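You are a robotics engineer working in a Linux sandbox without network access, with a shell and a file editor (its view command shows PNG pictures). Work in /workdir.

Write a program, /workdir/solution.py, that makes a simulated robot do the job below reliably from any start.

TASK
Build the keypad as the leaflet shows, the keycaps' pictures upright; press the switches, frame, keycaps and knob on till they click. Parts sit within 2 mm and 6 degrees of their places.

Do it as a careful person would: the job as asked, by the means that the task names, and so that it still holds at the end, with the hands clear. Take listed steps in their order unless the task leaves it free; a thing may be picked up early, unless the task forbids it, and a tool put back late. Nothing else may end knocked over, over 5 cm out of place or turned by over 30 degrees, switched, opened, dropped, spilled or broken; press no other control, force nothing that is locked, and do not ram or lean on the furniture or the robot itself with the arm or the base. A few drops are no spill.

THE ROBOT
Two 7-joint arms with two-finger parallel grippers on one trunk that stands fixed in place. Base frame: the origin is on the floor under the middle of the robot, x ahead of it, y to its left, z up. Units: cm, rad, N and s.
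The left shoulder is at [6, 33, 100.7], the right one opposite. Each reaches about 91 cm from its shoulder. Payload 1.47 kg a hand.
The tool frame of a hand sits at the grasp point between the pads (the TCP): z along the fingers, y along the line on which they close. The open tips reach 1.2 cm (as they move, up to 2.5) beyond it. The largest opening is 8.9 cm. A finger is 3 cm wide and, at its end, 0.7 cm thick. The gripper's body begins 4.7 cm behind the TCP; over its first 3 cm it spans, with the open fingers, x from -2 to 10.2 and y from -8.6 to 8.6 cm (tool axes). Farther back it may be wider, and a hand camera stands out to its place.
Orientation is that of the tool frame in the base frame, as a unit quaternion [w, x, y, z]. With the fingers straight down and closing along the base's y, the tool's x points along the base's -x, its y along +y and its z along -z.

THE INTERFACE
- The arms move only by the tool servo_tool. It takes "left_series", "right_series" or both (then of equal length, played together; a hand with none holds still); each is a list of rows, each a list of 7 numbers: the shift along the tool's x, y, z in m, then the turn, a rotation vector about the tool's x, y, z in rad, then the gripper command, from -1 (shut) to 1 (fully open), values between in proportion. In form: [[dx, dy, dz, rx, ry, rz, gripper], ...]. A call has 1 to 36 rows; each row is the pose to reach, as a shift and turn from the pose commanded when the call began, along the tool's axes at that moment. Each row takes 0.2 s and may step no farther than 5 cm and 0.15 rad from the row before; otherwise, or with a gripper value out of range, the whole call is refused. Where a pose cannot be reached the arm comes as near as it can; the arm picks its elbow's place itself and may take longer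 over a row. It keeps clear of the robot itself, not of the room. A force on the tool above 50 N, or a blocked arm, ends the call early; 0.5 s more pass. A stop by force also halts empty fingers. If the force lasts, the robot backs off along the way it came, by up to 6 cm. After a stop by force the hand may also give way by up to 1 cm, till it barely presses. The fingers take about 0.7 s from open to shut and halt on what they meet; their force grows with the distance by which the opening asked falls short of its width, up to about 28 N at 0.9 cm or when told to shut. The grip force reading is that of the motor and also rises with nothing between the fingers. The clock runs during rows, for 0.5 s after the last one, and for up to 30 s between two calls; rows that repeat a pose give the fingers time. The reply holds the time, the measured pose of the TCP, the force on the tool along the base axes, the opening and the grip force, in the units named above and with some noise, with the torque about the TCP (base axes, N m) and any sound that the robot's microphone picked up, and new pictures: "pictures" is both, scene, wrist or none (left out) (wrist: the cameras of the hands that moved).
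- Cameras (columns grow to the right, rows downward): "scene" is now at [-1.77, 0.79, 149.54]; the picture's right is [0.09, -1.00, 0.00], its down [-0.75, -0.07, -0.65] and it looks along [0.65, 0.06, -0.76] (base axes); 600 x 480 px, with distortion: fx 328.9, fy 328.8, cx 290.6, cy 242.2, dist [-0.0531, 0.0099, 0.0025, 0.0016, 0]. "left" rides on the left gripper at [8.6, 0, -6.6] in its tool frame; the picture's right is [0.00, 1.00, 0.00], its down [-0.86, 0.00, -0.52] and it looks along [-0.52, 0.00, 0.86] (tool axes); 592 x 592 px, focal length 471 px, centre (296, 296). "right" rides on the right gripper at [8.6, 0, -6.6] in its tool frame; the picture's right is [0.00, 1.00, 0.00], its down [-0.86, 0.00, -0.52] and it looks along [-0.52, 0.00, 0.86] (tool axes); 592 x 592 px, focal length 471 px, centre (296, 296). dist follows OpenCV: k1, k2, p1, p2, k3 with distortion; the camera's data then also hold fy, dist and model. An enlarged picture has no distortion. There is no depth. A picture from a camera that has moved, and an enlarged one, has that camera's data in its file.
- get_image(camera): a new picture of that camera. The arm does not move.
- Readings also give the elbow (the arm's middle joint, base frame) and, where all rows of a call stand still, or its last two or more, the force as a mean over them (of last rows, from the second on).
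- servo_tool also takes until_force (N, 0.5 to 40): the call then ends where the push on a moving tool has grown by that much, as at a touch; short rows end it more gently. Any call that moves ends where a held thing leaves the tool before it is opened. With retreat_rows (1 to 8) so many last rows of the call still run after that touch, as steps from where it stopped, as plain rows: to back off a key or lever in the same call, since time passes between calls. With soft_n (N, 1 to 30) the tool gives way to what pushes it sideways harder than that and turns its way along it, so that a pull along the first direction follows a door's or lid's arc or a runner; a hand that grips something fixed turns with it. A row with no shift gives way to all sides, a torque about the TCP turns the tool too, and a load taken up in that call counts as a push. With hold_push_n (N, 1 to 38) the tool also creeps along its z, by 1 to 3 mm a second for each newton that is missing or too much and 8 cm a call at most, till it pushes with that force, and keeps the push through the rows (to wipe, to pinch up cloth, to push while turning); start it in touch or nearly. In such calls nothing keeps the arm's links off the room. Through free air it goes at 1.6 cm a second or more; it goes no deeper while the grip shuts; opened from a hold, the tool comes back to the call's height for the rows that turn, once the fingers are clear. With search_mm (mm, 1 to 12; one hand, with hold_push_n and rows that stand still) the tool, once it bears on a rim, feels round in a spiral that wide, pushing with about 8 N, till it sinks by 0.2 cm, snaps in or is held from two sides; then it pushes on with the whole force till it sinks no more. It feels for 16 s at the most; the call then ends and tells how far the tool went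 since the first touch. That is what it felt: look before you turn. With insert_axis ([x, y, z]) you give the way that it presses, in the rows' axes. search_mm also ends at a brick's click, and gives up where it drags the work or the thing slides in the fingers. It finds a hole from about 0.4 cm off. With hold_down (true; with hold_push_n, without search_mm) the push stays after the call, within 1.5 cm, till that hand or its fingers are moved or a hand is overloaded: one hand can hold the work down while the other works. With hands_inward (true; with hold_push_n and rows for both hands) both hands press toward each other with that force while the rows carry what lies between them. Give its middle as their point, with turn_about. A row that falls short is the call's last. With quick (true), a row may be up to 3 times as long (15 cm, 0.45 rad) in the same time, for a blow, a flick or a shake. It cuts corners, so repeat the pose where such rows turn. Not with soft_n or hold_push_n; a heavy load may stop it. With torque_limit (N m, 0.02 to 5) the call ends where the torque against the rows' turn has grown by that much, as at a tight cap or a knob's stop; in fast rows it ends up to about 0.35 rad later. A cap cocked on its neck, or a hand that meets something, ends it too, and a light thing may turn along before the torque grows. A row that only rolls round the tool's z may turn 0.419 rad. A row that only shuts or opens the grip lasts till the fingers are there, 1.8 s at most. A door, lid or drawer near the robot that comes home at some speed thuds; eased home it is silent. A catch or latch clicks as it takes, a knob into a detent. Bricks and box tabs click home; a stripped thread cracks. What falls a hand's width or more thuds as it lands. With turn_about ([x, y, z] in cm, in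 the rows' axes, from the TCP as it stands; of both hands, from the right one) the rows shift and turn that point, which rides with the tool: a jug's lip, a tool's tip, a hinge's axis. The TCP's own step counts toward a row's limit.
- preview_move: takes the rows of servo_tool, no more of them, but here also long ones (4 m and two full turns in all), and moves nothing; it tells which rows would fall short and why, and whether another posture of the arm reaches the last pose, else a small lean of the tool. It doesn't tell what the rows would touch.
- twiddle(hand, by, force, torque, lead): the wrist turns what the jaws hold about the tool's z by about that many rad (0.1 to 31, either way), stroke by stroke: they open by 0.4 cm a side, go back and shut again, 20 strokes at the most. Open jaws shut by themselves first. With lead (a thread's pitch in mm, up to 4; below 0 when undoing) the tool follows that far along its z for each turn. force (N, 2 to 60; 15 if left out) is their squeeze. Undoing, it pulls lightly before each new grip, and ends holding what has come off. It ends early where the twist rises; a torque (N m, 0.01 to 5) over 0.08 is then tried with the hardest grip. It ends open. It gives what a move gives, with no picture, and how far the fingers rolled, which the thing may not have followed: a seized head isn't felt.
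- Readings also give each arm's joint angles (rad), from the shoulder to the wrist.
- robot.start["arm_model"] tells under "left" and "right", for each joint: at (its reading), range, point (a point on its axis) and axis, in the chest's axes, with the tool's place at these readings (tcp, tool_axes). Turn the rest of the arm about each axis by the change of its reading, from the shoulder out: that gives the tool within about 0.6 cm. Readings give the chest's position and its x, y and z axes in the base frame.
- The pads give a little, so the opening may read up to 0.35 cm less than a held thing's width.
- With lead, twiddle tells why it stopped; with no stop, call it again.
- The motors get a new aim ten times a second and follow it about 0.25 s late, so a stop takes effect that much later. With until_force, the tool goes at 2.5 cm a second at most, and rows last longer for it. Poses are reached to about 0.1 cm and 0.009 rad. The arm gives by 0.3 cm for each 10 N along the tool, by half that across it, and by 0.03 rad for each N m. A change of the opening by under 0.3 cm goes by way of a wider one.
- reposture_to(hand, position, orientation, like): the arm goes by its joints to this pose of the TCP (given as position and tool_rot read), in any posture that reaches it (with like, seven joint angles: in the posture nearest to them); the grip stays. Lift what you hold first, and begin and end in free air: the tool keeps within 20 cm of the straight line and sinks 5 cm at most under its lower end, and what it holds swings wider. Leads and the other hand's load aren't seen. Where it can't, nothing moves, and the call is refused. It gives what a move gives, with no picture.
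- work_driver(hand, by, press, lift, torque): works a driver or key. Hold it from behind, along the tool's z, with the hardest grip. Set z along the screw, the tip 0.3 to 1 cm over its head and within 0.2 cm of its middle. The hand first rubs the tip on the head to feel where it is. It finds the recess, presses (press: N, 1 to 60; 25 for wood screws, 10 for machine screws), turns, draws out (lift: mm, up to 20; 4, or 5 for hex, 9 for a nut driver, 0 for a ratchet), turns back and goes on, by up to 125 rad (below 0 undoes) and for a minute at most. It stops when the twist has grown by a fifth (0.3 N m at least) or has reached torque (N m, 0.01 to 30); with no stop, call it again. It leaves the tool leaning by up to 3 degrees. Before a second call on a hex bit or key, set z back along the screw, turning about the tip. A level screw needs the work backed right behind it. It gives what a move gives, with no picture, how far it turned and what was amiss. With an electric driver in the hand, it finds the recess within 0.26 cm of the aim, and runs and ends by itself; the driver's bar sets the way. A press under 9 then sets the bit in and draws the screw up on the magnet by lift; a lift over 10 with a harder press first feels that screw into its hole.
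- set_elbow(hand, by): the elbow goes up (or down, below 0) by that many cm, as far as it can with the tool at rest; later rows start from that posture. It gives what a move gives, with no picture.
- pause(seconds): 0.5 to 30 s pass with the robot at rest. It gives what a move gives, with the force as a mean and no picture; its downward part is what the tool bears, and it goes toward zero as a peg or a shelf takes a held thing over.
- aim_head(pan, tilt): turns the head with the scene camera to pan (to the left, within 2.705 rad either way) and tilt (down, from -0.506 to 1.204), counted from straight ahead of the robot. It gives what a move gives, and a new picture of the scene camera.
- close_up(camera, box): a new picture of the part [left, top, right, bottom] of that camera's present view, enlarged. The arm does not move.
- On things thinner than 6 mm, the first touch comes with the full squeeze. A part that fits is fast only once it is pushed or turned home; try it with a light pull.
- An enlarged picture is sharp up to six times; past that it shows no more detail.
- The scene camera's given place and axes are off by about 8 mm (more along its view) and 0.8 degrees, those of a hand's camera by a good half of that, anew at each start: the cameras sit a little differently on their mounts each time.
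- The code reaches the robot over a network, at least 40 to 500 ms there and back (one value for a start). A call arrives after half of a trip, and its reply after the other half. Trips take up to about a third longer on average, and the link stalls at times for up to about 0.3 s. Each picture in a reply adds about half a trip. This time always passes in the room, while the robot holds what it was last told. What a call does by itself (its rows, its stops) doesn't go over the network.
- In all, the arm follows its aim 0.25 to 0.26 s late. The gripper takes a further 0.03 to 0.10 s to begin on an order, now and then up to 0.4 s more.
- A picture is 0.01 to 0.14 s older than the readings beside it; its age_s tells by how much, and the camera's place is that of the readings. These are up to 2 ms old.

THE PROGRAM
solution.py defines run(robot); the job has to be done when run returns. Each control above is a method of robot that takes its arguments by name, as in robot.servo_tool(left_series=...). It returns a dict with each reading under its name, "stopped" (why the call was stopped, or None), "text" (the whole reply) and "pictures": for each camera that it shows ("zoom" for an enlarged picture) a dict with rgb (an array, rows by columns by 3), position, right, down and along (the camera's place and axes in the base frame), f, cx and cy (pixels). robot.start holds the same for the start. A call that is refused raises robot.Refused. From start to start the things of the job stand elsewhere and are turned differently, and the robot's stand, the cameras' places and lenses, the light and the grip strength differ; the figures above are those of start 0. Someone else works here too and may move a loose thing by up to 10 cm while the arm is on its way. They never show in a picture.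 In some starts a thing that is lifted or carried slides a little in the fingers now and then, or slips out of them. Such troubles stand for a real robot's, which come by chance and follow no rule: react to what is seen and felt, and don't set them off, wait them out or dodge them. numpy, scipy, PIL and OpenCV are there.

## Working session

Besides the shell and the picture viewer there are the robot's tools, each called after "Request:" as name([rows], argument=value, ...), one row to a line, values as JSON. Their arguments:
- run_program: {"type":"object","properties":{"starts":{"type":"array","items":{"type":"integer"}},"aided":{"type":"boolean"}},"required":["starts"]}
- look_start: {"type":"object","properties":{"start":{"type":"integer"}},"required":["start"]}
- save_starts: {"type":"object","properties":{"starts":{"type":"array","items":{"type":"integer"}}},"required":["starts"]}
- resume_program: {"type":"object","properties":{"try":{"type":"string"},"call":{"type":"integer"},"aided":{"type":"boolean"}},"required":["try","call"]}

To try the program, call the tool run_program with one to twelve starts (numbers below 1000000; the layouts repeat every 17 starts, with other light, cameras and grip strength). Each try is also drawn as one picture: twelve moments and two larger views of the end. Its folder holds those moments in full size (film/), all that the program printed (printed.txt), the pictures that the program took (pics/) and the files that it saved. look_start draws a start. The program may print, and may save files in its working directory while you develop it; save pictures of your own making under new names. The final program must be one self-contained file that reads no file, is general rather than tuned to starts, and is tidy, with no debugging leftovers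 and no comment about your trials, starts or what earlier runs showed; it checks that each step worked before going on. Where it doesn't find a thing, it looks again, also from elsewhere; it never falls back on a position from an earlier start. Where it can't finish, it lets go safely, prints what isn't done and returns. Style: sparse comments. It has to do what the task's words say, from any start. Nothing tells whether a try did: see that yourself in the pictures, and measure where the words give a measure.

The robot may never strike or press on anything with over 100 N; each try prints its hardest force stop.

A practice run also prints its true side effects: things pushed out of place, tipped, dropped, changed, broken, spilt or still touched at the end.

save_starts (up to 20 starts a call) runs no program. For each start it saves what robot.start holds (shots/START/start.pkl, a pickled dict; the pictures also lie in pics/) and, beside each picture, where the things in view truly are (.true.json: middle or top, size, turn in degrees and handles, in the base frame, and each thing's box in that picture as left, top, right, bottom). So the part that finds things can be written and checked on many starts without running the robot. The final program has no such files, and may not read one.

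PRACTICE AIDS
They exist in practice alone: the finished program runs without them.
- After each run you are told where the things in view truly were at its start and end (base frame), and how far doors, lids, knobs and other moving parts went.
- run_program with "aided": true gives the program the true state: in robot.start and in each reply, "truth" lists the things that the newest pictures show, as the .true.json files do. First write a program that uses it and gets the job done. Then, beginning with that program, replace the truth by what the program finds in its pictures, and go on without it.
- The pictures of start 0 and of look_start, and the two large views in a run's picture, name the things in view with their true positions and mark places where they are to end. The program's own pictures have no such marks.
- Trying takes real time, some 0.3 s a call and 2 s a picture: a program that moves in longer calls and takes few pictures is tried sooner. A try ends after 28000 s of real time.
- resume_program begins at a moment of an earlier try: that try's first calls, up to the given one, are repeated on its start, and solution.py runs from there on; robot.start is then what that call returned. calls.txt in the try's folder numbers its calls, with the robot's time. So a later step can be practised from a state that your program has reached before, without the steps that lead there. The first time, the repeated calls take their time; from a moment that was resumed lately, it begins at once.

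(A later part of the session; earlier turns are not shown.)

```bash
cd /workdir; cat src/f_job.py
```

```text
# ---------------------------------------------------------------- the job

CRUISE = TABLE + 11
SAFE, POSSIBLE = 10, 40
# Sockets along a part, and the parts that would catch in them if they passed right underneath.
MATES = {"board": ([SHAFT], ["knob"]), "plate": (KEYS, ["switch"]), "switch": ([0], list(ICONS))}
# Where a part that is laid in is felt, and how the fingers are turned there.
FEELS = {"pad": ((-4.3, 4.3), 0), "board": ((-4.3, 2.3), 0), "plate": ((-5.5, 3.2), np.pi / 2)}


class Job:
    """The hand at work holds the load at the pose held, in its tool frame. The case takes on each fitted part."""

    def __init__(self, robot):
        self.mishaps = (Trouble, robot.Refused)
        self.hands = [Hand(robot, "left"), Hand(robot, "right")]
        self.parts = make_parts()
        self.case, self.loose = self.parts[0], self.parts[1:]
        self.bench = self.area = self.on_table = self.inside = self.rack = self.site = self.load = self.held = None
        self.tried = []
        self.hand = right = self.hands[1]
        ahead = 68 * heading(robot.start["head pan, tilt"][0])
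        self.hub = right.shoulder + heading(right.bearing(ahead)) * min(54, norm((ahead - right.shoulder)[:2]))
        self.hub[2] = TABLE + 28

    # ------------------------------------------------------------ moving about

    def park(self):
        hand = self.hand
        if not hand.parked:
            hand.opening = 2.0
            self.fly(self.inward(raised(hand.aim, max(0, TABLE + 20 - hand.aim[2, 3]))))
            hand.unfold(hand.rest)
            hand.parked = True

    def use(self, hand):
        """Makes this the working hand; the other one waits aside."""
        if hand is not self.hand:
            self.park()
            self.hand = hand
        if hand.parked:
            hand.parked = False
            hand.unfold(hand.within_reach(tool_pose(self.hub - 6 * UP, hand.bearing(self.hub) + 0.6 * hand.side), 8))
        if not hand.calibrated:
            self.set_camera()

    def inward(self, T):
        """A pose near T at which the hand can turn without leaving the area that is known to be open."""
        for _ in range(12):
            if self.inside is None or self.inside(T[:3, 3]) > 4:
                break
            way = (self.hub - T[:3, 3]) * (1, 1, 0)
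            T = shift(*way / max(1, norm(way))) @ T
        return self.hand.within_reach(T, 1.5)

    def fly(self, T):
        """Takes the empty hand to T over everything."""
        hand = self.hand
        start, end = (raised(P, max(0, CRUISE - P[2, 3])) for P in (hand.aim, T))
        hand.pass_by(hand.within_reach(start, 0.5), self.inward(start))
        hand.travel(self.inward(end))
        hand.pass_by(hand.within_reach(end, min(0.5, hand.slack(T))), T)

    def easier(self, T):
        """T, or T with the fingers swapped if the wrist has less far to turn for that."""
        hand = self.hand
        return min((T, T @ flat(0, 0, 0, np.pi)), key=lambda P: abs(hand.roll(P) - hand.joints[6]) + 9 * hand.wound_up(P))

    def headroom(self, T):
        """By how much the load and the fingers clear everything with the tool at T, less a margin."""
        things = np.vstack([apply(p.at, p.form.shape.points[::2]) for p in self.known(self.load)])
        fingers = mirrored([(-1.5, 2, 2.5), (1.5, 2, 2.5), (-2, 2, -1), (-2, 4, -4.7)])
        points = apply(T, np.vstack([apply(self.held, self.load.form.shape.points[::9]), fingers]))
        near = norm(things[:, None, :2] - points[:, :2], 2) < 3.5
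        ground = RACK if self.case.at is not None else TABLE + self.case.size[2] + 0.3
        return min(points[:, 2].min() - ground, (points[:, 2] - things[:, 2:])[near].min(initial=np.inf)) - 0.6

    def mate_gap(self, poses):
        """How near the load's sockets come to their mates on this way, seen from above."""
        xs, names = MATES.get(self.load.name, ([0], []))
        mates = np.reshape([p.at[:2, 3] for p in self.known() if p.name in names], (-1, 2))
        way = np.array([apply(P @ self.held, [(x, 0, 0) for x in xs])[:, :2] for P in poses])
        way = np.vstack([way] + [way[:-1] * s + way[1:] * (1 - s) for s in np.arange(1, 8) / 8])
        return norm(way[:, :, None] - mates, 3).min(initial=0.9)

    def steer(self, poses):
        """Bends a way round the load's mates, and lifts it just over what lies there."""
        k = np.arange(len(poses))
        phase, (dx, dy) = np.pi * k / k[-1], (poses[-1] - poses[0])[:2, 3]
        aside, ways = heading(np.arctan2(dx, -dy)) * min(4, 0.4 * k[-1]), []
        for a, b in itertools.product(np.linspace(-1, 1, 9), np.linspace(-0.4, 0.4, 5)):
            way = [shift(*aside * d) @ P for P, d in zip(poses, a * np.sin(phase) + b * np.sin(2 * phase))]
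            ways.append((abs(a) + abs(b) - 20 * self.mate_gap(way) - 20 * min(0.5, *map(self.hand.slack, way)), way))
        poses = min(ways, key=lambda w: w[0])[1]
        floors = np.array([P[2, 3] - min(0, self.headroom(P)) for P in poses])
        poses = [raised(P, z - P[2, 3]) for P, z in zip(poses, (floors - 1.2 * np.abs(k[:, None] - k)).max(1))]
        return glide(self.hand.aim, poses[0], 1.5) + poses[1:]

    def carry(self, T):
        """Takes the load to T, low over the table."""
        hand = self.hand
        hand.go(raised(hand.aim, max(0.5, -self.headroom(hand.aim))), step=1.0)
        for stop in (self.inward(hand.aim), self.inward(T), T):
            if apart(raised(stop, (hand.aim - stop)[2, 3]), hand.aim) > 0.3:
                hand.travel(raised(stop, -self.headroom(stop)), 2.5, self.steer)
        hand.go(T, step=1.0)

    # ------------------------------------------------------------ finding the parts

    def known(self, but=None):
        return [p for p in [self.case] + self.loose if p.at is not None and p is not but]

    def missing(self):
        """One small part of each kind that is still to be found."""
        return list({p.name: p for p in self.loose[::-1] if p.at is None and not p.long}.values())

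    def outlines(self, but=None, margin=0.0):
        return [p.corners(p.at, margin) for p in self.known(but)]

    def mark_area(self):
        """The table is sure to be there between the parts, and the air to be free between them and the robot."""
        self.area = np.vstack(self.outlines() + ([] if self.area is None else [self.area]))
        self.on_table = self.bench.depth(self.area)
        self.inside = self.bench.depth(np.vstack([self.area, self.hub] + [h.shoulder for h in self.hands]))

    def look_from(self, T, points=None):
        self.hand.opening = 8.9
        self.fly(T)
        return self.hand.look(points)

    def look_round(self, place, count):
        yaws = self.hand.bearing(place) + self.hand.side * (0.2 + 2 * np.pi * np.arange(count) / (count + 0.4))
        return [self.look_from(tool_pose(place, yaw)) for yaw in yaws]

    def spot_long(self, part, views, levels, best=0.5):
        """Searches the views for a long part, away from those that are known; one that fell may lie on the case."""
        others = [p for p in self.known(part) if p.long and (part.last is None or p is not self.case)]
        for view in views:
            for z in levels:
                T, score = find(part, view, np.r_[view.tool[:2, 3] - 14 * view.tool[:2, 0], z], 32)
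                if score > best and norm(T[:2, 3]) > 44 and all(norm((T - p.at)[:2, 3]) > 2.5 for p in others):
                    best, part.at = score, T if part.last is None else part.nearest(T, yaw_of(part.last))
            if best > 0.8:
                break

    def study(self, part, views):
        """Finds a long part, and looks at it from all round to tell how it lies."""
        self.spot_long(part, views, (TABLE, TABLE + 1, RACK, RACK + 1), 0.3)
        if part.at is not None:
            above = self.inward(self.hand.within_reach(tool_pose((*part.at[:2, 3], TABLE + 14), 0), 2))
            close = self.look_round(above[:3, 3], 4)
            useful = [view for view in close + views if view.sees(apply(part.at, part.shape.points)).mean() > 0.4][:4]
            T, score = perch(part, part.at, useful, [] if part is self.case else [(self.case.shape, self.case.at)])
            part.at = T if score > 0.5 else None

    def spot_small(self, views, thorough=False):
        """Takes a close look at everything small in the views that is not yet known."""
        outlines = self.outlines(margin=0.3 if thorough else 0.8)
        marks = sorted(((score, k, place) for k, view in enumerate(views)
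                        for place, score in standouts(view, outlines, thorough)), key=lambda m: -m[0])
        places = []
        for _, k, place in marks:
            reachable = min(norm((place - h.shoulder)[:2]) for h in self.hands) < 89
            likely = norm(place[:2]) > 44 and norm(place - self.case.at[:3, 3]) < 50
            if reachable and (likely or thorough) and all(norm(place - other) > 1.8 for _, other in places):
                places.append((k, place))
        for batch in (places[:13], places[13:24]):
            doubts = []
            for k, place in sorted(batch, key=lambda m: -m[0]):
                if self.missing():
                    view = self.look_from(views[k].tool, surroundings(place))
                    part, form, T, score = recognise(self.missing(), [view], place)
                    if score > 0.75 and not form.tilt:
                        self.note(part, form, T)
                    elif score > 0.35:
                        doubts.append((score, T[:3, 3]))
            for _, place in sorted(doubts, key=lambda d: -d[0])[:5]:
                if self.missing() and self.vacant(place):
                    self.examine(place)

    def vacant(self, place):
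        return self.aside(place) > 0.2 and all(norm((place - p.at[:3, 3])[:2]) > 1.2 for p in self.known())

    def aside(self, place):
        """How far the place is from the keypad."""
        return self.case.gap(apply(inv(self.case.at), place))

    def note(self, part, form, T):
        if self.vacant(T[:3, 3]):
            part.at, part.form = T, form

    def examine(self, place):
        """Looks at a small thing from three sides, to tell what it is and how it lies."""
        place, views = np.r_[place[:2], TABLE], []
        for yaw in self.hand.bearing(place) + self.hand.side * np.array([0, 1.7, -1.7]):
            T = self.inward(tool_pose(place + 9 * UP - 3 * heading(yaw), yaw))
            dx, dy, _ = place - T[:3, 3]
            views.append(self.look_from(tool_pose(T[:3, 3], np.arctan2(dy, dx)), surroundings(place)))
        part, form, T, score = recognise(self.missing(), views, place)
        if score > 0.55:
            self.note(part, form, T)

    def locate(self, part):
        """Looks for a part from several places, first around where it should be."""
        alike = [p.at[:3, 3] for p in self.known(self.case) if p.long == part.long]
        near = np.mean(alike + [self.hub], 0) if part.last is None else part.last[:3, 3]
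        for k, place in enumerate([near, self.hub, near] + [self.hub + 16 * heading(a) for a in np.arange(4) * np.pi / 2]):
            self.use(min(self.workers(), key=lambda h: norm(place - h.shoulder)))
            T = self.inward(self.hand.within_reach(tool_pose((*place[:2], TABLE + 24), 0), 4))
            views = self.look_round(T[:3, 3], 8 if k == 1 else 5)
            if part.long:
                self.study(part, views)
            else:
                self.spot_small(views, k > 1)
                if part.at is None and k % 2 == 0 and part.last is not None and self.aside(near) < 6:
                    self.grope(part, near)
            if part.at is not None:
                return self.mark_area()
        raise Stuck(f"the {part.name} is not found")

    def set_camera(self):
        """Finds how the hand's camera sits, from views all round the case."""
        hand, case, views = self.hand, self.case, []
        for k in range(6):
            place = apply(case.at, (3.0 * (k % 3 - 1), 0, 16 if k % 2 else 10))
            views.append(self.look_from(hand.within_reach(tool_pose(place, hand.bearing(place) + hand.side * (0.3 + k)), 1.5)))
        case.lose()
        hand.mount = MOUNT
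        case.at = calibrate(hand, case.shape, case.last, views)
        hand.calibrated = True
        return views

    def face_case(self, views):
        """Turns the case's frame so that the brass strip is at its front."""
        if sum(strip_evidence(view, self.case.at) for view in views) < 0:
            self.case.at = self.case.at @ flat(0, 0, 0, np.pi)

    def survey(self):
        left, right = self.hands
        left.unfold(left.rest)
        left.parked = True
        right.unfold(tool_pose(self.hub, right.bearing(self.hub) - 0.2))
        for offset in (0, 4, 12, -12):
            views = self.look_round(self.hub + offset * heading(right.bearing(self.hub) + np.pi / 2), 8)
            self.spot_long(self.case, views, (TABLE,))
            if self.case.at is not None:
                try:
                    close = self.set_camera()
                    break
                except self.mishaps as trouble:
                    print(trouble)
        else:
            raise Stuck("the case is not found")
        self.face_case(views + close)
        self.bench = Bench(self.hub, views + close)
        for part in self.loose:
            if part.long:
                self.spot_long(part, views[::-1], (RACK,))
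        self.mark_area()
        self.spot_small(views)
        self.mark_area()

    def see_keypad(self, view, others=()):
        """Brings the keypad's pose up to date."""
        case = self.case
        T, agree = fit(case.shape, case.at, [view], others=others)
        if agree < (0.35 if apart(T, case.at) < 0.25 else 0.55):
            T, agree = fit_widely(case.shape, case.at, view, others=others)
            if agree < 0.55:
                case.lose()
                raise Trouble("the keypad is not where it was")
        case.at = T

    def keypad_view(self, side):
        place = apply(self.case.at, (0, 0, 11))
        return self.look_from(self.hand.within_reach(tool_pose(place, yaw_of(self.case.at) + side * np.pi / 2), 1))

    # ------------------------------------------------------------ taking and putting down

    def workers(self):
        return [h for h in self.hands if h.calibrated]

    def room_round(self, part):
        """A function that tells how far points are from all other things."""
        things = [(inv(p.at), p.form.shape) for p in self.known(part)] + [(inv(self.rack), rack_shape())]
        fence = self.bench.room([], [apply(self.rack, mirrored([(-7, 17, 0), (7, 17, 0)]))])
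        return lambda P: np.min([shape.distance(apply(T, P)) for T, shape in things]
                                + [np.maximum(fence(P), P[:, 2] - TABLE - 1)], 0)

    def cost(self, hand, T, grasp, room):
        """How awkward it is to have the tool at T for this grasp."""
        slack = min(hand.slack(T), hand.slack(raised(T, 3)))
< truncated lines 293-402 >
...   places = [(cost[k], flat(*grid[k], yaws[k]) @ grasp.tool) for k in cost.argsort()[:80]]
        room = self.room_round(part)
        G = min(places, key=lambda p: p[0] + self.cost(hand, p[1], grasp, room))[1]
        self.tried.append(G)
        return raised(G, TABLE - apply(G @ self.held, part.form.shape.points)[:, 2].min())

    def grid(self, span):
        steps = np.arange(-span, span, 1.0)
        return np.array([(x, y, 0) for x in steps for y in steps]) + (*self.hub[:2], TABLE)

    def relocate(self, part):
        """Puts the part where it is easy to take."""
        plan = self.plan_moving(part, moving_grasps(part))
        self.take(part, *plan)
        slot = part.nearest(self.rack @ shift(0, -2, RACK - TABLE), yaw_of(part.at)) @ inv(self.held)
        if part.name == "frame" and self.hand.slack(slot) > 3:
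            self.put(slot)
        else:
            self.put(self.free_place(plan[3], yaw_of(part.at) - self.hand.bearing(part.at[:3, 3])))
        part.placed = True

    def set_aside(self, grasp):
        """Puts the load down as this grasp would, and looks how it has come to rest."""
        part = self.load
        self.put(self.free_place(grasp, 0))
        part.lose()
        self.examine(part.last[:3, 3])

    def stand_up(self, part):
        """Tips a fallen part by nearly a quarter turn."""
        plan = self.plan_moving(part, righting_grasps(part))
        if plan[0] >= (POSSIBLE if part.placed else SAFE):
            return self.relocate(part)
        self.take(part, *plan)
        self.set_aside(corner_grasp(0.8, np.pi, -1.05, part.grip[2]))

    def grope(self, part, near):
        """Shuts the fingers just over the keypad, place by place, for a small part that has fallen on it."""
        hand, case = self.hand, self.case
        self.see_keypad(self.keypad_view(1))
        tips = np.array([(x, y, 0) for x in np.linspace(-1.5, 1.5, 13) for y in (-0.7, -0.3, 0, 0.3, 0.7)])
        for x in sorted(np.arange(-6.4, 6.5, 1.6), key=lambda x: abs(x - apply(inv(case.at), near)[0])):
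            z = next(z for z in np.arange(RIM + 0.2, 5, 0.05) if case.shape.distance(tips + (x, 0, z)).min() > 0.15)
            G = self.easier(case.at @ tool_pose((x, 0, z + tip_length(2)), 0))
            hand.opening = 6.5
            if apart(hand.aim, G) > 3:
                self.fly(raised(G, 3))
            hand.open_to(6.5)
            if not hand.move(G, step=0.4, until_force=3):
                hand.go(raised(hand.aim, 3))
                continue
            hand.open_to(0.6, 5)
            if hand.width > 0.95:
                part.at, part.form = case.at @ shift(x, 0, RIM), part
                self.load, self.held = part, inv(hand.tool) @ part.at
                return self.set_aside(Grasp(inv(self.held), hand.width))
        self.release(3)

    def recover(self):
        """Puts back what the hand still holds, and lets go."""
        hand, part = self.hand, self.load
        if part is not None:
            hand.open_to(hand.opening, 3)
            try:
                if hand.gripping:
                    self.lower(part.at @ inv(self.held))
            except self.mishaps:
                hand.open_to(hand.opening, 3)
                if hand.gripping:
                    hand.move(raised(hand.aim, -8), step=0.4, until_force=3)
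            if not hand.gripping or apart(hand.tool @ self.held, part.at) > 1:
                part.at = hand.tool @ self.held
                part.lose()
        self.release(hand.opening if part is None else max(hand.width, hand.opening + 0.9) + GAP)

    # ------------------------------------------------------------ the case

    def choose_site(self, case):
        """A place for the case that the hands reach well, facing the robot, with the fewest parts in the way."""
        hands = [h for h in self.hands
                 if any(h is min(self.hands, key=lambda g: norm(p.at[:3, 3] - g.shoulder)) for p in self.loose)]
        for hand in hands:
            if not hand.calibrated:
                self.use(hand)
        board, plate = self.parts[2:4]
        self.rack = board.at @ flat(0, 0, TABLE - RACK, np.pi * ((inv(board.at) @ plate.at)[1, 3] < 0)) @ shift(y=5)
        for part in self.loose:
            if part.long:
                part.at = part.nearest(part.at, yaw_of(board.at))
        small = np.array([p.at[:3, 3] for p in self.loose if not p.long])
        room, grid = self.bench.room([p.corners(p.at) for p in self.loose if p.long]), self.grid(25)
        rim = np.array([(x, y, 0) for x in np.linspace(-7.6, 7.6, 9) for y in (-2.6, 0, 2.6)])
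        front, sites = np.arctan2(self.hub[1], self.hub[0]) - np.pi / 2, []
        for turn in np.linspace(-1.5, 1.5, 13):
            R = flat(0, 0, 0, front + turn)
            P = grid[:, None] + apply(R, rim)
            far = np.array([norm((P[:, [4, 22]] - h.shoulder)[..., :2], 2) for h in hands])
            gap = case.gap(apply(inv(R), small - grid[:, None]))
            cost = (0.7 * abs(turn) + 3 * np.maximum(0, far.max((0, 2)) - 66) + 3 * np.maximum(0, 44 - far.min((0, 2)))
                    + 6 * np.maximum(0, 2 - room(P).min(1)) + 4 * np.maximum(0, -1 - self.on_table(P).min(1))
                    + (3 * (gap < 2.6) + 0.4 * np.clip(4 - gap, 0, 1.4)).sum(1))
            sites.append((cost.min(), shift(*grid[cost.argmin()]) @ R))
        self.site = min(sites, key=lambda s: s[0])[1]

    def place_case(self, case):
        self.take(case, *self.plan_moving(case, moving_grasps(case)))
        self.put(self.site @ inv(self.held))
        views = [self.keypad_view(side) for side in (1, -1)]
        self.see_keypad(views[1])
        self.face_case(views)

    # ------------------------------------------------------------ fitting

    def sight(self):
        """Looks at the load and at the keypad in one picture, and brings both poses up to date."""
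        hand, part, case = self.hand, self.load, self.case
        seat = shift(*part.seat)
        offsets = [(x, y, 6) for x in (0, -0.9, 0.9) for y in (-7, 7, -6, 6)] if part.long else [(0, 0, 3)]
        self.carry(max((case.at @ shift(*offset) @ seat @ inv(self.held) for offset in offsets),
                       key=lambda T: 9 * self.mate_gap([T]) + min(2, hand.slack(T)) - 0.01 * apart(T, hand.aim)))
        view, expected = hand.look(), hand.tool @ self.held
        close = view if part.long else hand.look(np.vstack([part.corners(expected, 0.5), part.corners(case.at @ seat, 1.5)]))
        T, agree = fit(part.shape, expected, [close], part.freedoms, 0.25)
        if part.long and agree < 0.65:
            T, agree = max((T, agree), fit(part.shape, T, [close], PLANAR + (TZ,), 0.2), key=lambda f: f[1])
        if agree < 0.45 or norm((T - expected)[:3, 3]) > (0.25 if part.long else 0.13):
            raise Trouble(f"the {part.name} has slid in the fingers")
        self.see_keypad(view, [(part.shape, T)])
        if not part.long:
            case.at = fit(case.shape, case.at, [close], (TX, TY), 0.05, [(part.shape, T)])[0]
        self.held = inv(hand.tool) @ T

    def line_up(self):
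        """Brings the load just over its seat; gives the tool's pose with the load at home, and points to steer by."""
        hand, part = self.hand, self.load
        home = self.case.at @ shift(*part.seat) @ inv(self.held)
        marks = apply(self.held, [(-6.4, 0, 0), (6.4, 0, 0)] if part.long else [(0, 0, 0)])
        if part.long:
            hand.travel(raised(home, 4), 2.5, self.steer)
        hand.go(raised(home, 3), raised(home, part.lip + 0.25), step=1.5)
        hand.settle(raised(home, part.lip + 0.25), marks, 0.04 if part.long else 0.025)
        return home, marks

    def touch(self, G, force=2.5, opening=0.0):
        """Presses the fingertips on the keypad; tells how far above the pose G they meet it."""
        hand, G = self.hand, self.easier(G)
        if apart(hand.aim, G) > 1.5:
            hand.opening = opening
            hand.go(raised(hand.aim, max(0, TABLE + 8.5 - hand.aim[2, 3])))
            hand.travel(raised(G, TABLE + 8.5 - G[2, 3]))
        hand.go(raised(G, 1.5), step=2)
        hand.move(raised(G, 0.4), step=0.3, until_force=force)
        if not hand.stopped:
            hand.move(raised(G, -0.3 - 0.04 * force), step=0.08, until_force=force)
        return hand.tool[2, 3] - G[2, 3]

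    def feel(self, x, yaw, height, force=2.5, opening=0.0):
        """By how much the keypad is higher at x than it should be."""
        return self.touch(self.case.at @ tool_pose((x, 0, height + tip_length(opening)), yaw), force, opening)

    def drag(self, T, steps):
        """Draws the fingertips over what they touch, by these steps along the axes of T."""
        start = self.hand.aim
        self.hand.send([shift(*T[:3, :2] @ step) @ start for step in [(0, 0)] * 4 + steps], hold_push_n=3)

    def rub(self, x, size):
        """Works the plate toward the keypad's other end and to both sides."""
        steps = [(0.5, 0), (1, 0), (1, 0.5), (1, 1), (1, 1), (1, 0), (1, -0.5), (1, -1), (1, -1), (1, 0)]
        self.drag(self.case.at, [(-np.sign(x) * a * size, b * min(size, 0.3)) for a, b in steps])

    def sweep(self, x, side):
        """Shoves what rests on the ledge into the well with a fingertip's edge, at one side or (0) at the end."""
        edge = self.case.at @ (flat(x, 1.35 * side, LEDGE, (1 - side) * np.pi / 2) if side
                               else flat(6.5 * np.sign(x), 0, LEDGE, -np.sign(x) * np.pi / 2))
        tips = tool_pose((0, 0, tip_length(0)), 0)
        poses = [edge @ pose((0, 0.25, 0), (-lean, 0, 0)) @ shift(y=-0.7 * np.sign(lean)) @ tips
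                 for lean in (0.45, 0.3, -0.55 if side else 0.2)]
        self.touch(max(poses, key=lambda T: min(1, self.hand.slack(raised(T, 3)))))
        self.drag(edge, [(0, -y) for y in (0.08, 0.16, 0.24, 0.32, 0.4, 0.45, 0.45)])

    def bed(self, part):
        """Makes sure that a part that is laid in lies flat, and eases an end that has caught into its place."""
        (spots, yaw), top = FEELS[part.name], part.seat[2] + part.face[0, 2]
        part.lose()
        for k in range(10):
            highs = [self.feel(x, yaw, top) for x in spots]
            if max(np.abs(highs)) < 0.12:
                return
            if k == 9 or not -0.12 < min(highs) <= max(highs) < part.lip:
                raise Trouble(f"the {part.name} does not lie flat in its place")
            x = spots[np.argmax(highs)]
            if part.name == "plate":
                self.feel(x, yaw, top)
                self.rub(x, 0.3 + 0.1 * (k % 3))
            else:
                self.sweep(x, (0, 1, -1)[k % 3])

    def lay(self, part):
        """Lets a thin part drop into the case from as low as the fingers allow."""
        hand = self.hand
        home, marks = self.line_up()
        for x, y in ((0, 0), (0, 0), (-0.06, 0), (0.06, 0), (0, 0.06), (0, -0.06)):
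            G = shift(*self.case.at[:3, :3] @ (x, y, part.release - part.seat[2])) @ home
            if hand.move(G, step=0.3, until_force=3):
                hand.settle(G, marks, 0.03, 0.05)
            if not hand.stopped:
                break
            hand.go(raised(G, 0.45))
        self.release(part.grip[2] + 0.7)
        part.at = self.case.at @ shift(*part.seat)

    def press(self, part):
        """Presses the part on till it clicks."""
        hand, clicks = self.hand, self.hand.clicks
        home = self.line_up()[0]

        def outside():
            return hand.clicks == clicks and hand.tool[2, 3] > home[2, 3] + 0.55 * part.lip

        hand.move(raised(home, -1.2), step=0.1, until_force=part.force)
        if outside():
            hand.send([hand.aim] * 4, hold_push_n=part.force + 4, search_mm=3)
        if outside():
            raise Trouble(f"the {part.name} does not go on")
        self.release(part.grip[2] + 0.9)
        if hand.clicks == clicks:
            yaw, opening = (0, 3.2) if part.long else (np.pi / 2, 0)
            high = self.feel(part.seat[0], yaw, part.seat[2] + part.size[2], 30, opening)
            if hand.clicks == clicks and abs(high) > 0.1:
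                part.at = self.case.at @ shift(*part.seat + high * UP)
                raise Trouble(f"the {part.name} does not click")

    def laid_in(self, part):
        """Whether a thin part is within the case's rim."""
        ends = np.array([(-6.4, 0, 0), (6.4, 0, 0)])
        T = inv(self.case.at) @ part.nearest(part.at, yaw_of(self.case.at))
        return part.release and np.abs(apply(T, ends) - ends)[:, :2].max() < 0.6

    def install(self, part):
        if not self.laid_in(part):
            plan = self.plan_fitting(part) if part.upright else None
            if plan is None or plan[0] >= (POSSIBLE if part.placed else SAFE):
                return self.stand_up(part) if part.form.tilt else self.relocate(part)
            self.take(part, *plan)
            self.sight()
            (self.lay if part.release else self.press)(part)
        if part.release:
            self.bed(part)
        self.loose.remove(part)
        self.case.take_on(part)
        self.tried = []

    def next_step(self):
        """The part to deal with next, and how."""
        for part in [self.case] + self.loose:
            if part.at is None:
                return part, self.locate
        if self.site is None:
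            return self.case, self.choose_site
        if self.case.level and apart(self.case.at, self.site) < 4:
            return self.loose[0], self.install
        for part in self.loose:
            if not part.long and self.case.gap(apply(inv(self.site), part.at[:3, 3])) < 2.4:
                return part, self.relocate
        return self.case, self.place_case

    def advance(self):
        part, step = self.next_step()
        part.tries += 1
        if part.tries > 16:
            raise Stuck(f"the {part.name} could not be fitted")
        try:
            step(part)
        except self.mishaps as trouble:
            print(trouble)
            self.recover()

    def inspect(self):
        """Reads the pictures on the finished keypad."""
        view = self.keypad_view(1)
        self.see_keypad(view)
        for part in self.parts:
            if part.name in ICONS:
                seat = self.case.at @ shift(*part.seat)
                icon, T, _ = read_icon(view, seat[:3, 3], 0.3)
                if icon != part.name or apart(T, seat) > 1.5:
                    raise Stuck(f"the {part.name} keycap does not show upright in its place")


def run(robot):
    job = Job(robot)
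    try:
        job.survey()
        while job.loose:
            job.advance()
        job.inspect()
        print("The keypad is built.")
    except (Stuck, *job.mishaps) as trouble:
        print(f"Not finished: {trouble}. Not fitted: {', '.join(part.name for part in job.loose) or 'nothing'}.")
    finally:
        try:
            job.recover()
            job.park()
        except job.mishaps as trouble:
            print(f"The hand is not parked: {trouble}")
```

```bash
cd /workdir; sed -n 288,406p src/f_job.py; cat src/f_grasp.py
```

```text
                                + [np.maximum(fence(P), P[:, 2] - TABLE - 1)], 0)

    def cost(self, hand, T, grasp, room):
        """How awkward it is to have the tool at T for this grasp."""
        slack = min(hand.slack(T), hand.slack(raised(T, 3)))
        if slack < 0.6:
            return 9 * POSSIBLE
        clear, beyond = room(apply(T, grasp.fingers)).min(), -self.inside(apply(T, grasp.body)).min()
        bumps = room(apply(T, grasp.back)).min() < 0.4 or apply(T, grasp.corners)[:, 2].min() < TABLE + 0.33
        return (SAFE * ((clear < 0.3) + 0.5 * (clear < 0.1) + 2 * bumps + 2 * (beyond > 7.5))
                + 0.5 * max(0, 5 - slack) + 4 * max(0, 1.2 - clear) + 0.5 * max(0, beyond - 4)
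                + 2 * hand.wound_up(T) + 0.4 * (hand is not self.hand) + 2 * sum(apart(T, P) < 1 for P in self.tried))

    def plan_fitting(self, part):
        """The least cost, and with it the hand, the pose of the part (of those that look alike) and the grasp."""
        room, plans = self.room_round(part), []
        turns = [0] if part.long else np.arange(0, 2 * np.pi - 0.01, part.period or np.pi / 6)
        for hand, turn, grasp in itertools.product(self.workers(), turns, fitting_grasps(part)):
            at = part.at @ flat(0, 0, 0, turn)
            take, give = at @ grasp.tool, self.case.at @ shift(*part.seat) @ grasp.tool
            cost = self.cost(hand, take, grasp, room) + 0.2 * abs(hand.roll(take) - hand.roll(give))
            plans.append((cost + 2 * hand.wound_up(give) + POSSIBLE * (hand.slack(give) < 1), hand, at, grasp))
        return min(plans, key=lambda p: p[0])

    def plan_moving(self, part, grasps):
        room = self.room_round(part)
        return min(((self.cost(hand, part.at @ grasp.tool, grasp, room) + 2 * grasp.lean + 0.3 * part.long * abs(grasp.tool[0, 3])
                     + (0 if grasp.square else 2 + 6 * abs(grasp.width - part.grip[2])), hand, part.at, grasp)
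                    for hand, grasp in itertools.product(self.workers(), grasps)), key=lambda p: p[0])

    def confirm(self, part, at):
        """Makes sure from close by that the part lies as expected, and finds its exact pose."""
        form, view = part.form, self.hand.look(part.corners(at, 1.2))
        T, score = (None, 0.0) if part.name in ICONS and part.upright else form.refit(at, [view])
        if score < 0.85 and part.level:
            T, score = max((T, score + 0.05), find(form, view, at[:3, 3], 1.5), key=lambda f: f[1])
        if score < (0.4 if part.long else 0.5):
            part.lose()
            raise Trouble(f"the {part.name} is not where it was")
        part.at = form.nearest(T, yaw_of(at))
        if norm((part.at - at)[:2, 3]) > 1 or abs(wrap(yaw_of(part.at) - yaw_of(at))) > 0.3:
            raise Trouble(f"the {part.name} has moved")

    def take(self, part, cost, hand, at, grasp):
        if cost >= POSSIBLE:
            part.lose()
            raise Trouble(f"the {part.name} is out of reach")
        self.tried.append(at @ grasp.tool)
        self.use(hand)
        hand.opening = grasp.width + GAP
        self.fly(hand.within_reach(raised(at @ grasp.tool, 6 if part.long else 4), 0.6))
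        self.confirm(part, at)
        G = part.at @ grasp.tool
        hand.go(raised(G, 1.8), step=2)
        squeeze, rise = 0.7 if part.release else 0.9 if grasp.square else grasp.width - 0.3, 0
        if part.size[2] > 0.3 or part.racked:
            if hand.move(G, step=0.3, until_force=4):
                hand.settle(G, [(0, 0, 2.5)], 0.1, 0.06, 6)
        elif hand.move(raised(G, 0.4), step=0.3, until_force=4) and not hand.move(raised(G, -0.35), step=0.15, until_force=2):
            # A sheet is pinched lightly, with the fingertips on what it lies on; they lift the hand as they shut.
            hand.move(raised(hand.aim, -0.1))
            squeeze, rise = 0.3, 0.12
        if hand.tool[2, 3] > G[2, 3] + 0.2:
            part.lose()
            raise Trouble(f"the fingers met something beside the {part.name}")
        self.load, self.held = part, inv(raised(hand.tool, rise)) @ part.at
        hand.open_to(grasp.width - squeeze, 4)
        if not max(hand.opening + 0.12, grasp.width - (0.4 if grasp.square else 1.2)) < hand.width < grasp.width + 0.3:
            self.release(grasp.width + GAP)
            part.lose()
            raise Trouble(f"the {part.name} is not gripped as it should be")
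        # The fingers centre and square what they shut on.
        centred = inv(grasp.tool)
        self.held[:3, :3], self.held[1, 3] = centred[:3, :3], centred[1, 3]

    def release(self, width):
        hand, self.load = self.hand, None
        hand.open_to(width, 4)
        hand.move(raised(hand.aim, 0.6), step=0.3)
        hand.move(hand.within_reach(raised(hand.aim, 4), 0.5), step=1.5)

    def lower(self, G):
        """Brings the load over the tool's pose G and down till it touches; tells how far above G that is."""
        hand = self.hand
        self.carry(raised(G, max(0.8, -self.headroom(G))))
        hand.move(raised(G, 0.7), step=0.5, until_force=4)
        if not hand.stopped:
            hand.move(raised(G, -0.5), step=0.15, until_force=2.5)
        return hand.tool[2, 3] - G[2, 3]

    def put(self, G):
        part = self.load
        if self.lower(G) > (1.0 if part.long else 0.65):
            for other in self.known(part):
                if not other.long:
                    other.lose()
            raise Trouble(f"the {part.name} cannot be set down there")
        part.at = G @ self.held
        self.release(self.hand.width + GAP)

    def free_place(self, grasp, turn):
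        """The tool's pose that sets the load on bare table within easy reach, turned so far from the arm's line."""
        hand, part = self.hand, self.load
        room = self.bench.room(self.outlines(part) + [self.case.corners(self.site)])
        grid = self.grid(36)
        dx, dy, _ = (grid - hand.shoulder).T
        far, yaws = np.hypot(dx, dy), np.arctan2(dy, dx) + turn
        axis = np.linspace(-0.5, 0.5, 5)[:, None] * (part.size[0] - part.size[1])
        P = grid[:, None] + axis * np.c_[np.cos(yaws), np.sin(yaws), 0 * yaws][:, None]
        ahead, spans = flat(*hand.shoulder[:2], TABLE, turn) @ grasp.tool, np.arange(20, 100.0)
        slack, outward = np.interp(far, spans, [hand.slack(shift(d) @ ahead) for d in spans]), max(0, ahead[0, 2])
        cost = (0.04 * norm(grid - part.at[:3, 3], 1) + 2 * np.maximum(0, part.size[1] / 2 + 3.3 - room(P).min(1))
                + 2 * np.maximum(0, 1 - self.on_table(P).min(1)) + 3 * np.maximum(0, 3 - slack)
                + np.maximum(0, far - 63 - 5 * outward) + np.maximum(0, 46 + 19 * outward - far))
        places = [(cost[k], flat(*grid[k], yaws[k]) @ grasp.tool) for k in cost.argsort()[:80]]
        room = self.room_round(part)
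        G = min(places, key=lambda p: p[0] + self.cost(hand, p[1], grasp, room))[1]
        self.tried.append(G)
        return raised(G, TABLE - apply(G @ self.held, part.form.shape.points)[:, 2].min())
# ---------------------------------------------------------------- grasps

GAP = 1.4


class Grasp:
    """A way to hold a part: the tool's pose in the part's frame, and the part's width between the fingers.

    A grasp that is not square takes the part across its corners, and turns it."""

    def __init__(self, tool, width, lean=0.0, square=True):
        self.tool, self.width, self.lean, self.square = tool, width, abs(lean), square
        inner, outer = (width + GAP) / 2, (width + GAP) / 2 + 4.2
        self.fingers = mirrored([(x, inner + y, z) for x in np.linspace(-1.3, 1.3, 5) for y in (0, 0.7) for z in (2.15, 1.2)])
        self.corners = mirrored([(x, inner + 0.35, tip_length(width) - 0.4) for x in (-1.1, 1.1)])
        self.back = mirrored([(-1.5, inner + 0.5, z) for z in (0, -2.5)]
                             + [(-2, y, z) for y in (0, outer / 2, outer) for z in (-4.7, -8)])
        self.body = mirrored([(-2, outer, -4.7), (10.2, 4, -4.7), (12, 3, -8), (-4, 4, -25), (4, 4, -25)])


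def mirrored(points):
    return np.vstack([points, np.multiply(points, (1, -1, 1))])


def upright_grasp(x, y, z, yaw, width, square=True):
    return Grasp(tool_pose((x, y, z + tip_length(width)), yaw), width, 0, square)


def corner_grasp(z, yaw, lean, width, square=True):
    """A grasp with those corners of the fingertips that lie away from the camera."""
    T = tool_pose((0, 0, 0), yaw, lean)
    return Grasp(shift(*z * UP - apply(T, (-1.1, 0, tip_length(width) - 0.4))) @ T, width, lean, square)


def fitting_grasps(part):
    """The grasps with which the part can be fitted."""
    x, z, width = part.grip
    z = max(z, TABLE - part.at[2, 3])
    return [upright_grasp(x, 0, z, yaw, width) for yaw in ((0,) if part.name == "board" else (0, np.pi))]


def across_grasps(part):
    """Upright grasps across a long part, however it slopes."""
    (_, z, width), grasps = part.grip, []
    for x, yaw in itertools.product(np.linspace(-4.5, 4.5, 10), yaw_of(part.at) + np.array([0, np.pi])):
        under = apply(part.at, mirrored([(x - 0.5, width / 2, 0), (x + 0.5, width / 2, 0)]))
        tips = max(TABLE, under[:, 2].min() + z)
        grasps.append(Grasp(inv(part.at) @ tool_pose((*under.mean(0)[:2], tips + tip_length(width)), yaw), width))
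    return grasps


def moving_grasps(part):
    """The grasps with which the part can be put elsewhere; leaning ones reach farther."""
    if part.grip is None:
        return [upright_grasp(x, y, 0.65, yaw, 1.25) for x in (0, -3, 3) for y in (-1.975, 1.975) for yaw in (0, np.pi)]
    if part.name == "board":
        return [upright_grasp(SHAFT + x, 0, 0.22, yaw, 1.21) for x in (-0.6, 0.6) for yaw in (0, np.pi)]
    if part.name == "frame" and part.level:
        return [Grasp(pose((0, y, 0.35), (np.sign(y) * -lean, 0, 0)) @ upright_grasp(0, 0, 0, yaw, 1.45).tool, 1.45, lean)
                for y in (-1.97, 1.97) for yaw in (0, np.pi) for lean in (0, 0.1, 0.2, 0.3)]
    if part.long:
        return across_grasps(part)
    grasps, step = [], np.pi / 8
    symmetry = np.pi if part.form.tilt % 180 else np.pi / 2 if part.period else step
    for yaw in np.arange(16) * step:
        square = abs(wrap(yaw, symmetry)) < 0.01
        width = part.grip[2] if square else 2 * np.abs(part.form.shape.points @ heading(yaw + np.pi / 2)).max()
        grasps += [upright_grasp(*x * heading(yaw)[:2], min(part.grip[1], 0.4), yaw, width, square) for x in (-0.7, 0, 0.7)]
        grasps += [corner_grasp(0.52, yaw, -lean, width, square) for lean in (0.7, 0.85, 1.0)]
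    return grasps


def righting_grasps(part):
    """The grasps from which a swing of the hand tips a fallen part toward upright."""
    yaws = np.arange(4) * np.pi / 2 if part.form.tilt == 180 else [np.pi]
    return [corner_grasp(0.95, yaw, 0.2, part.grip[2]) for yaw in yaws]
```

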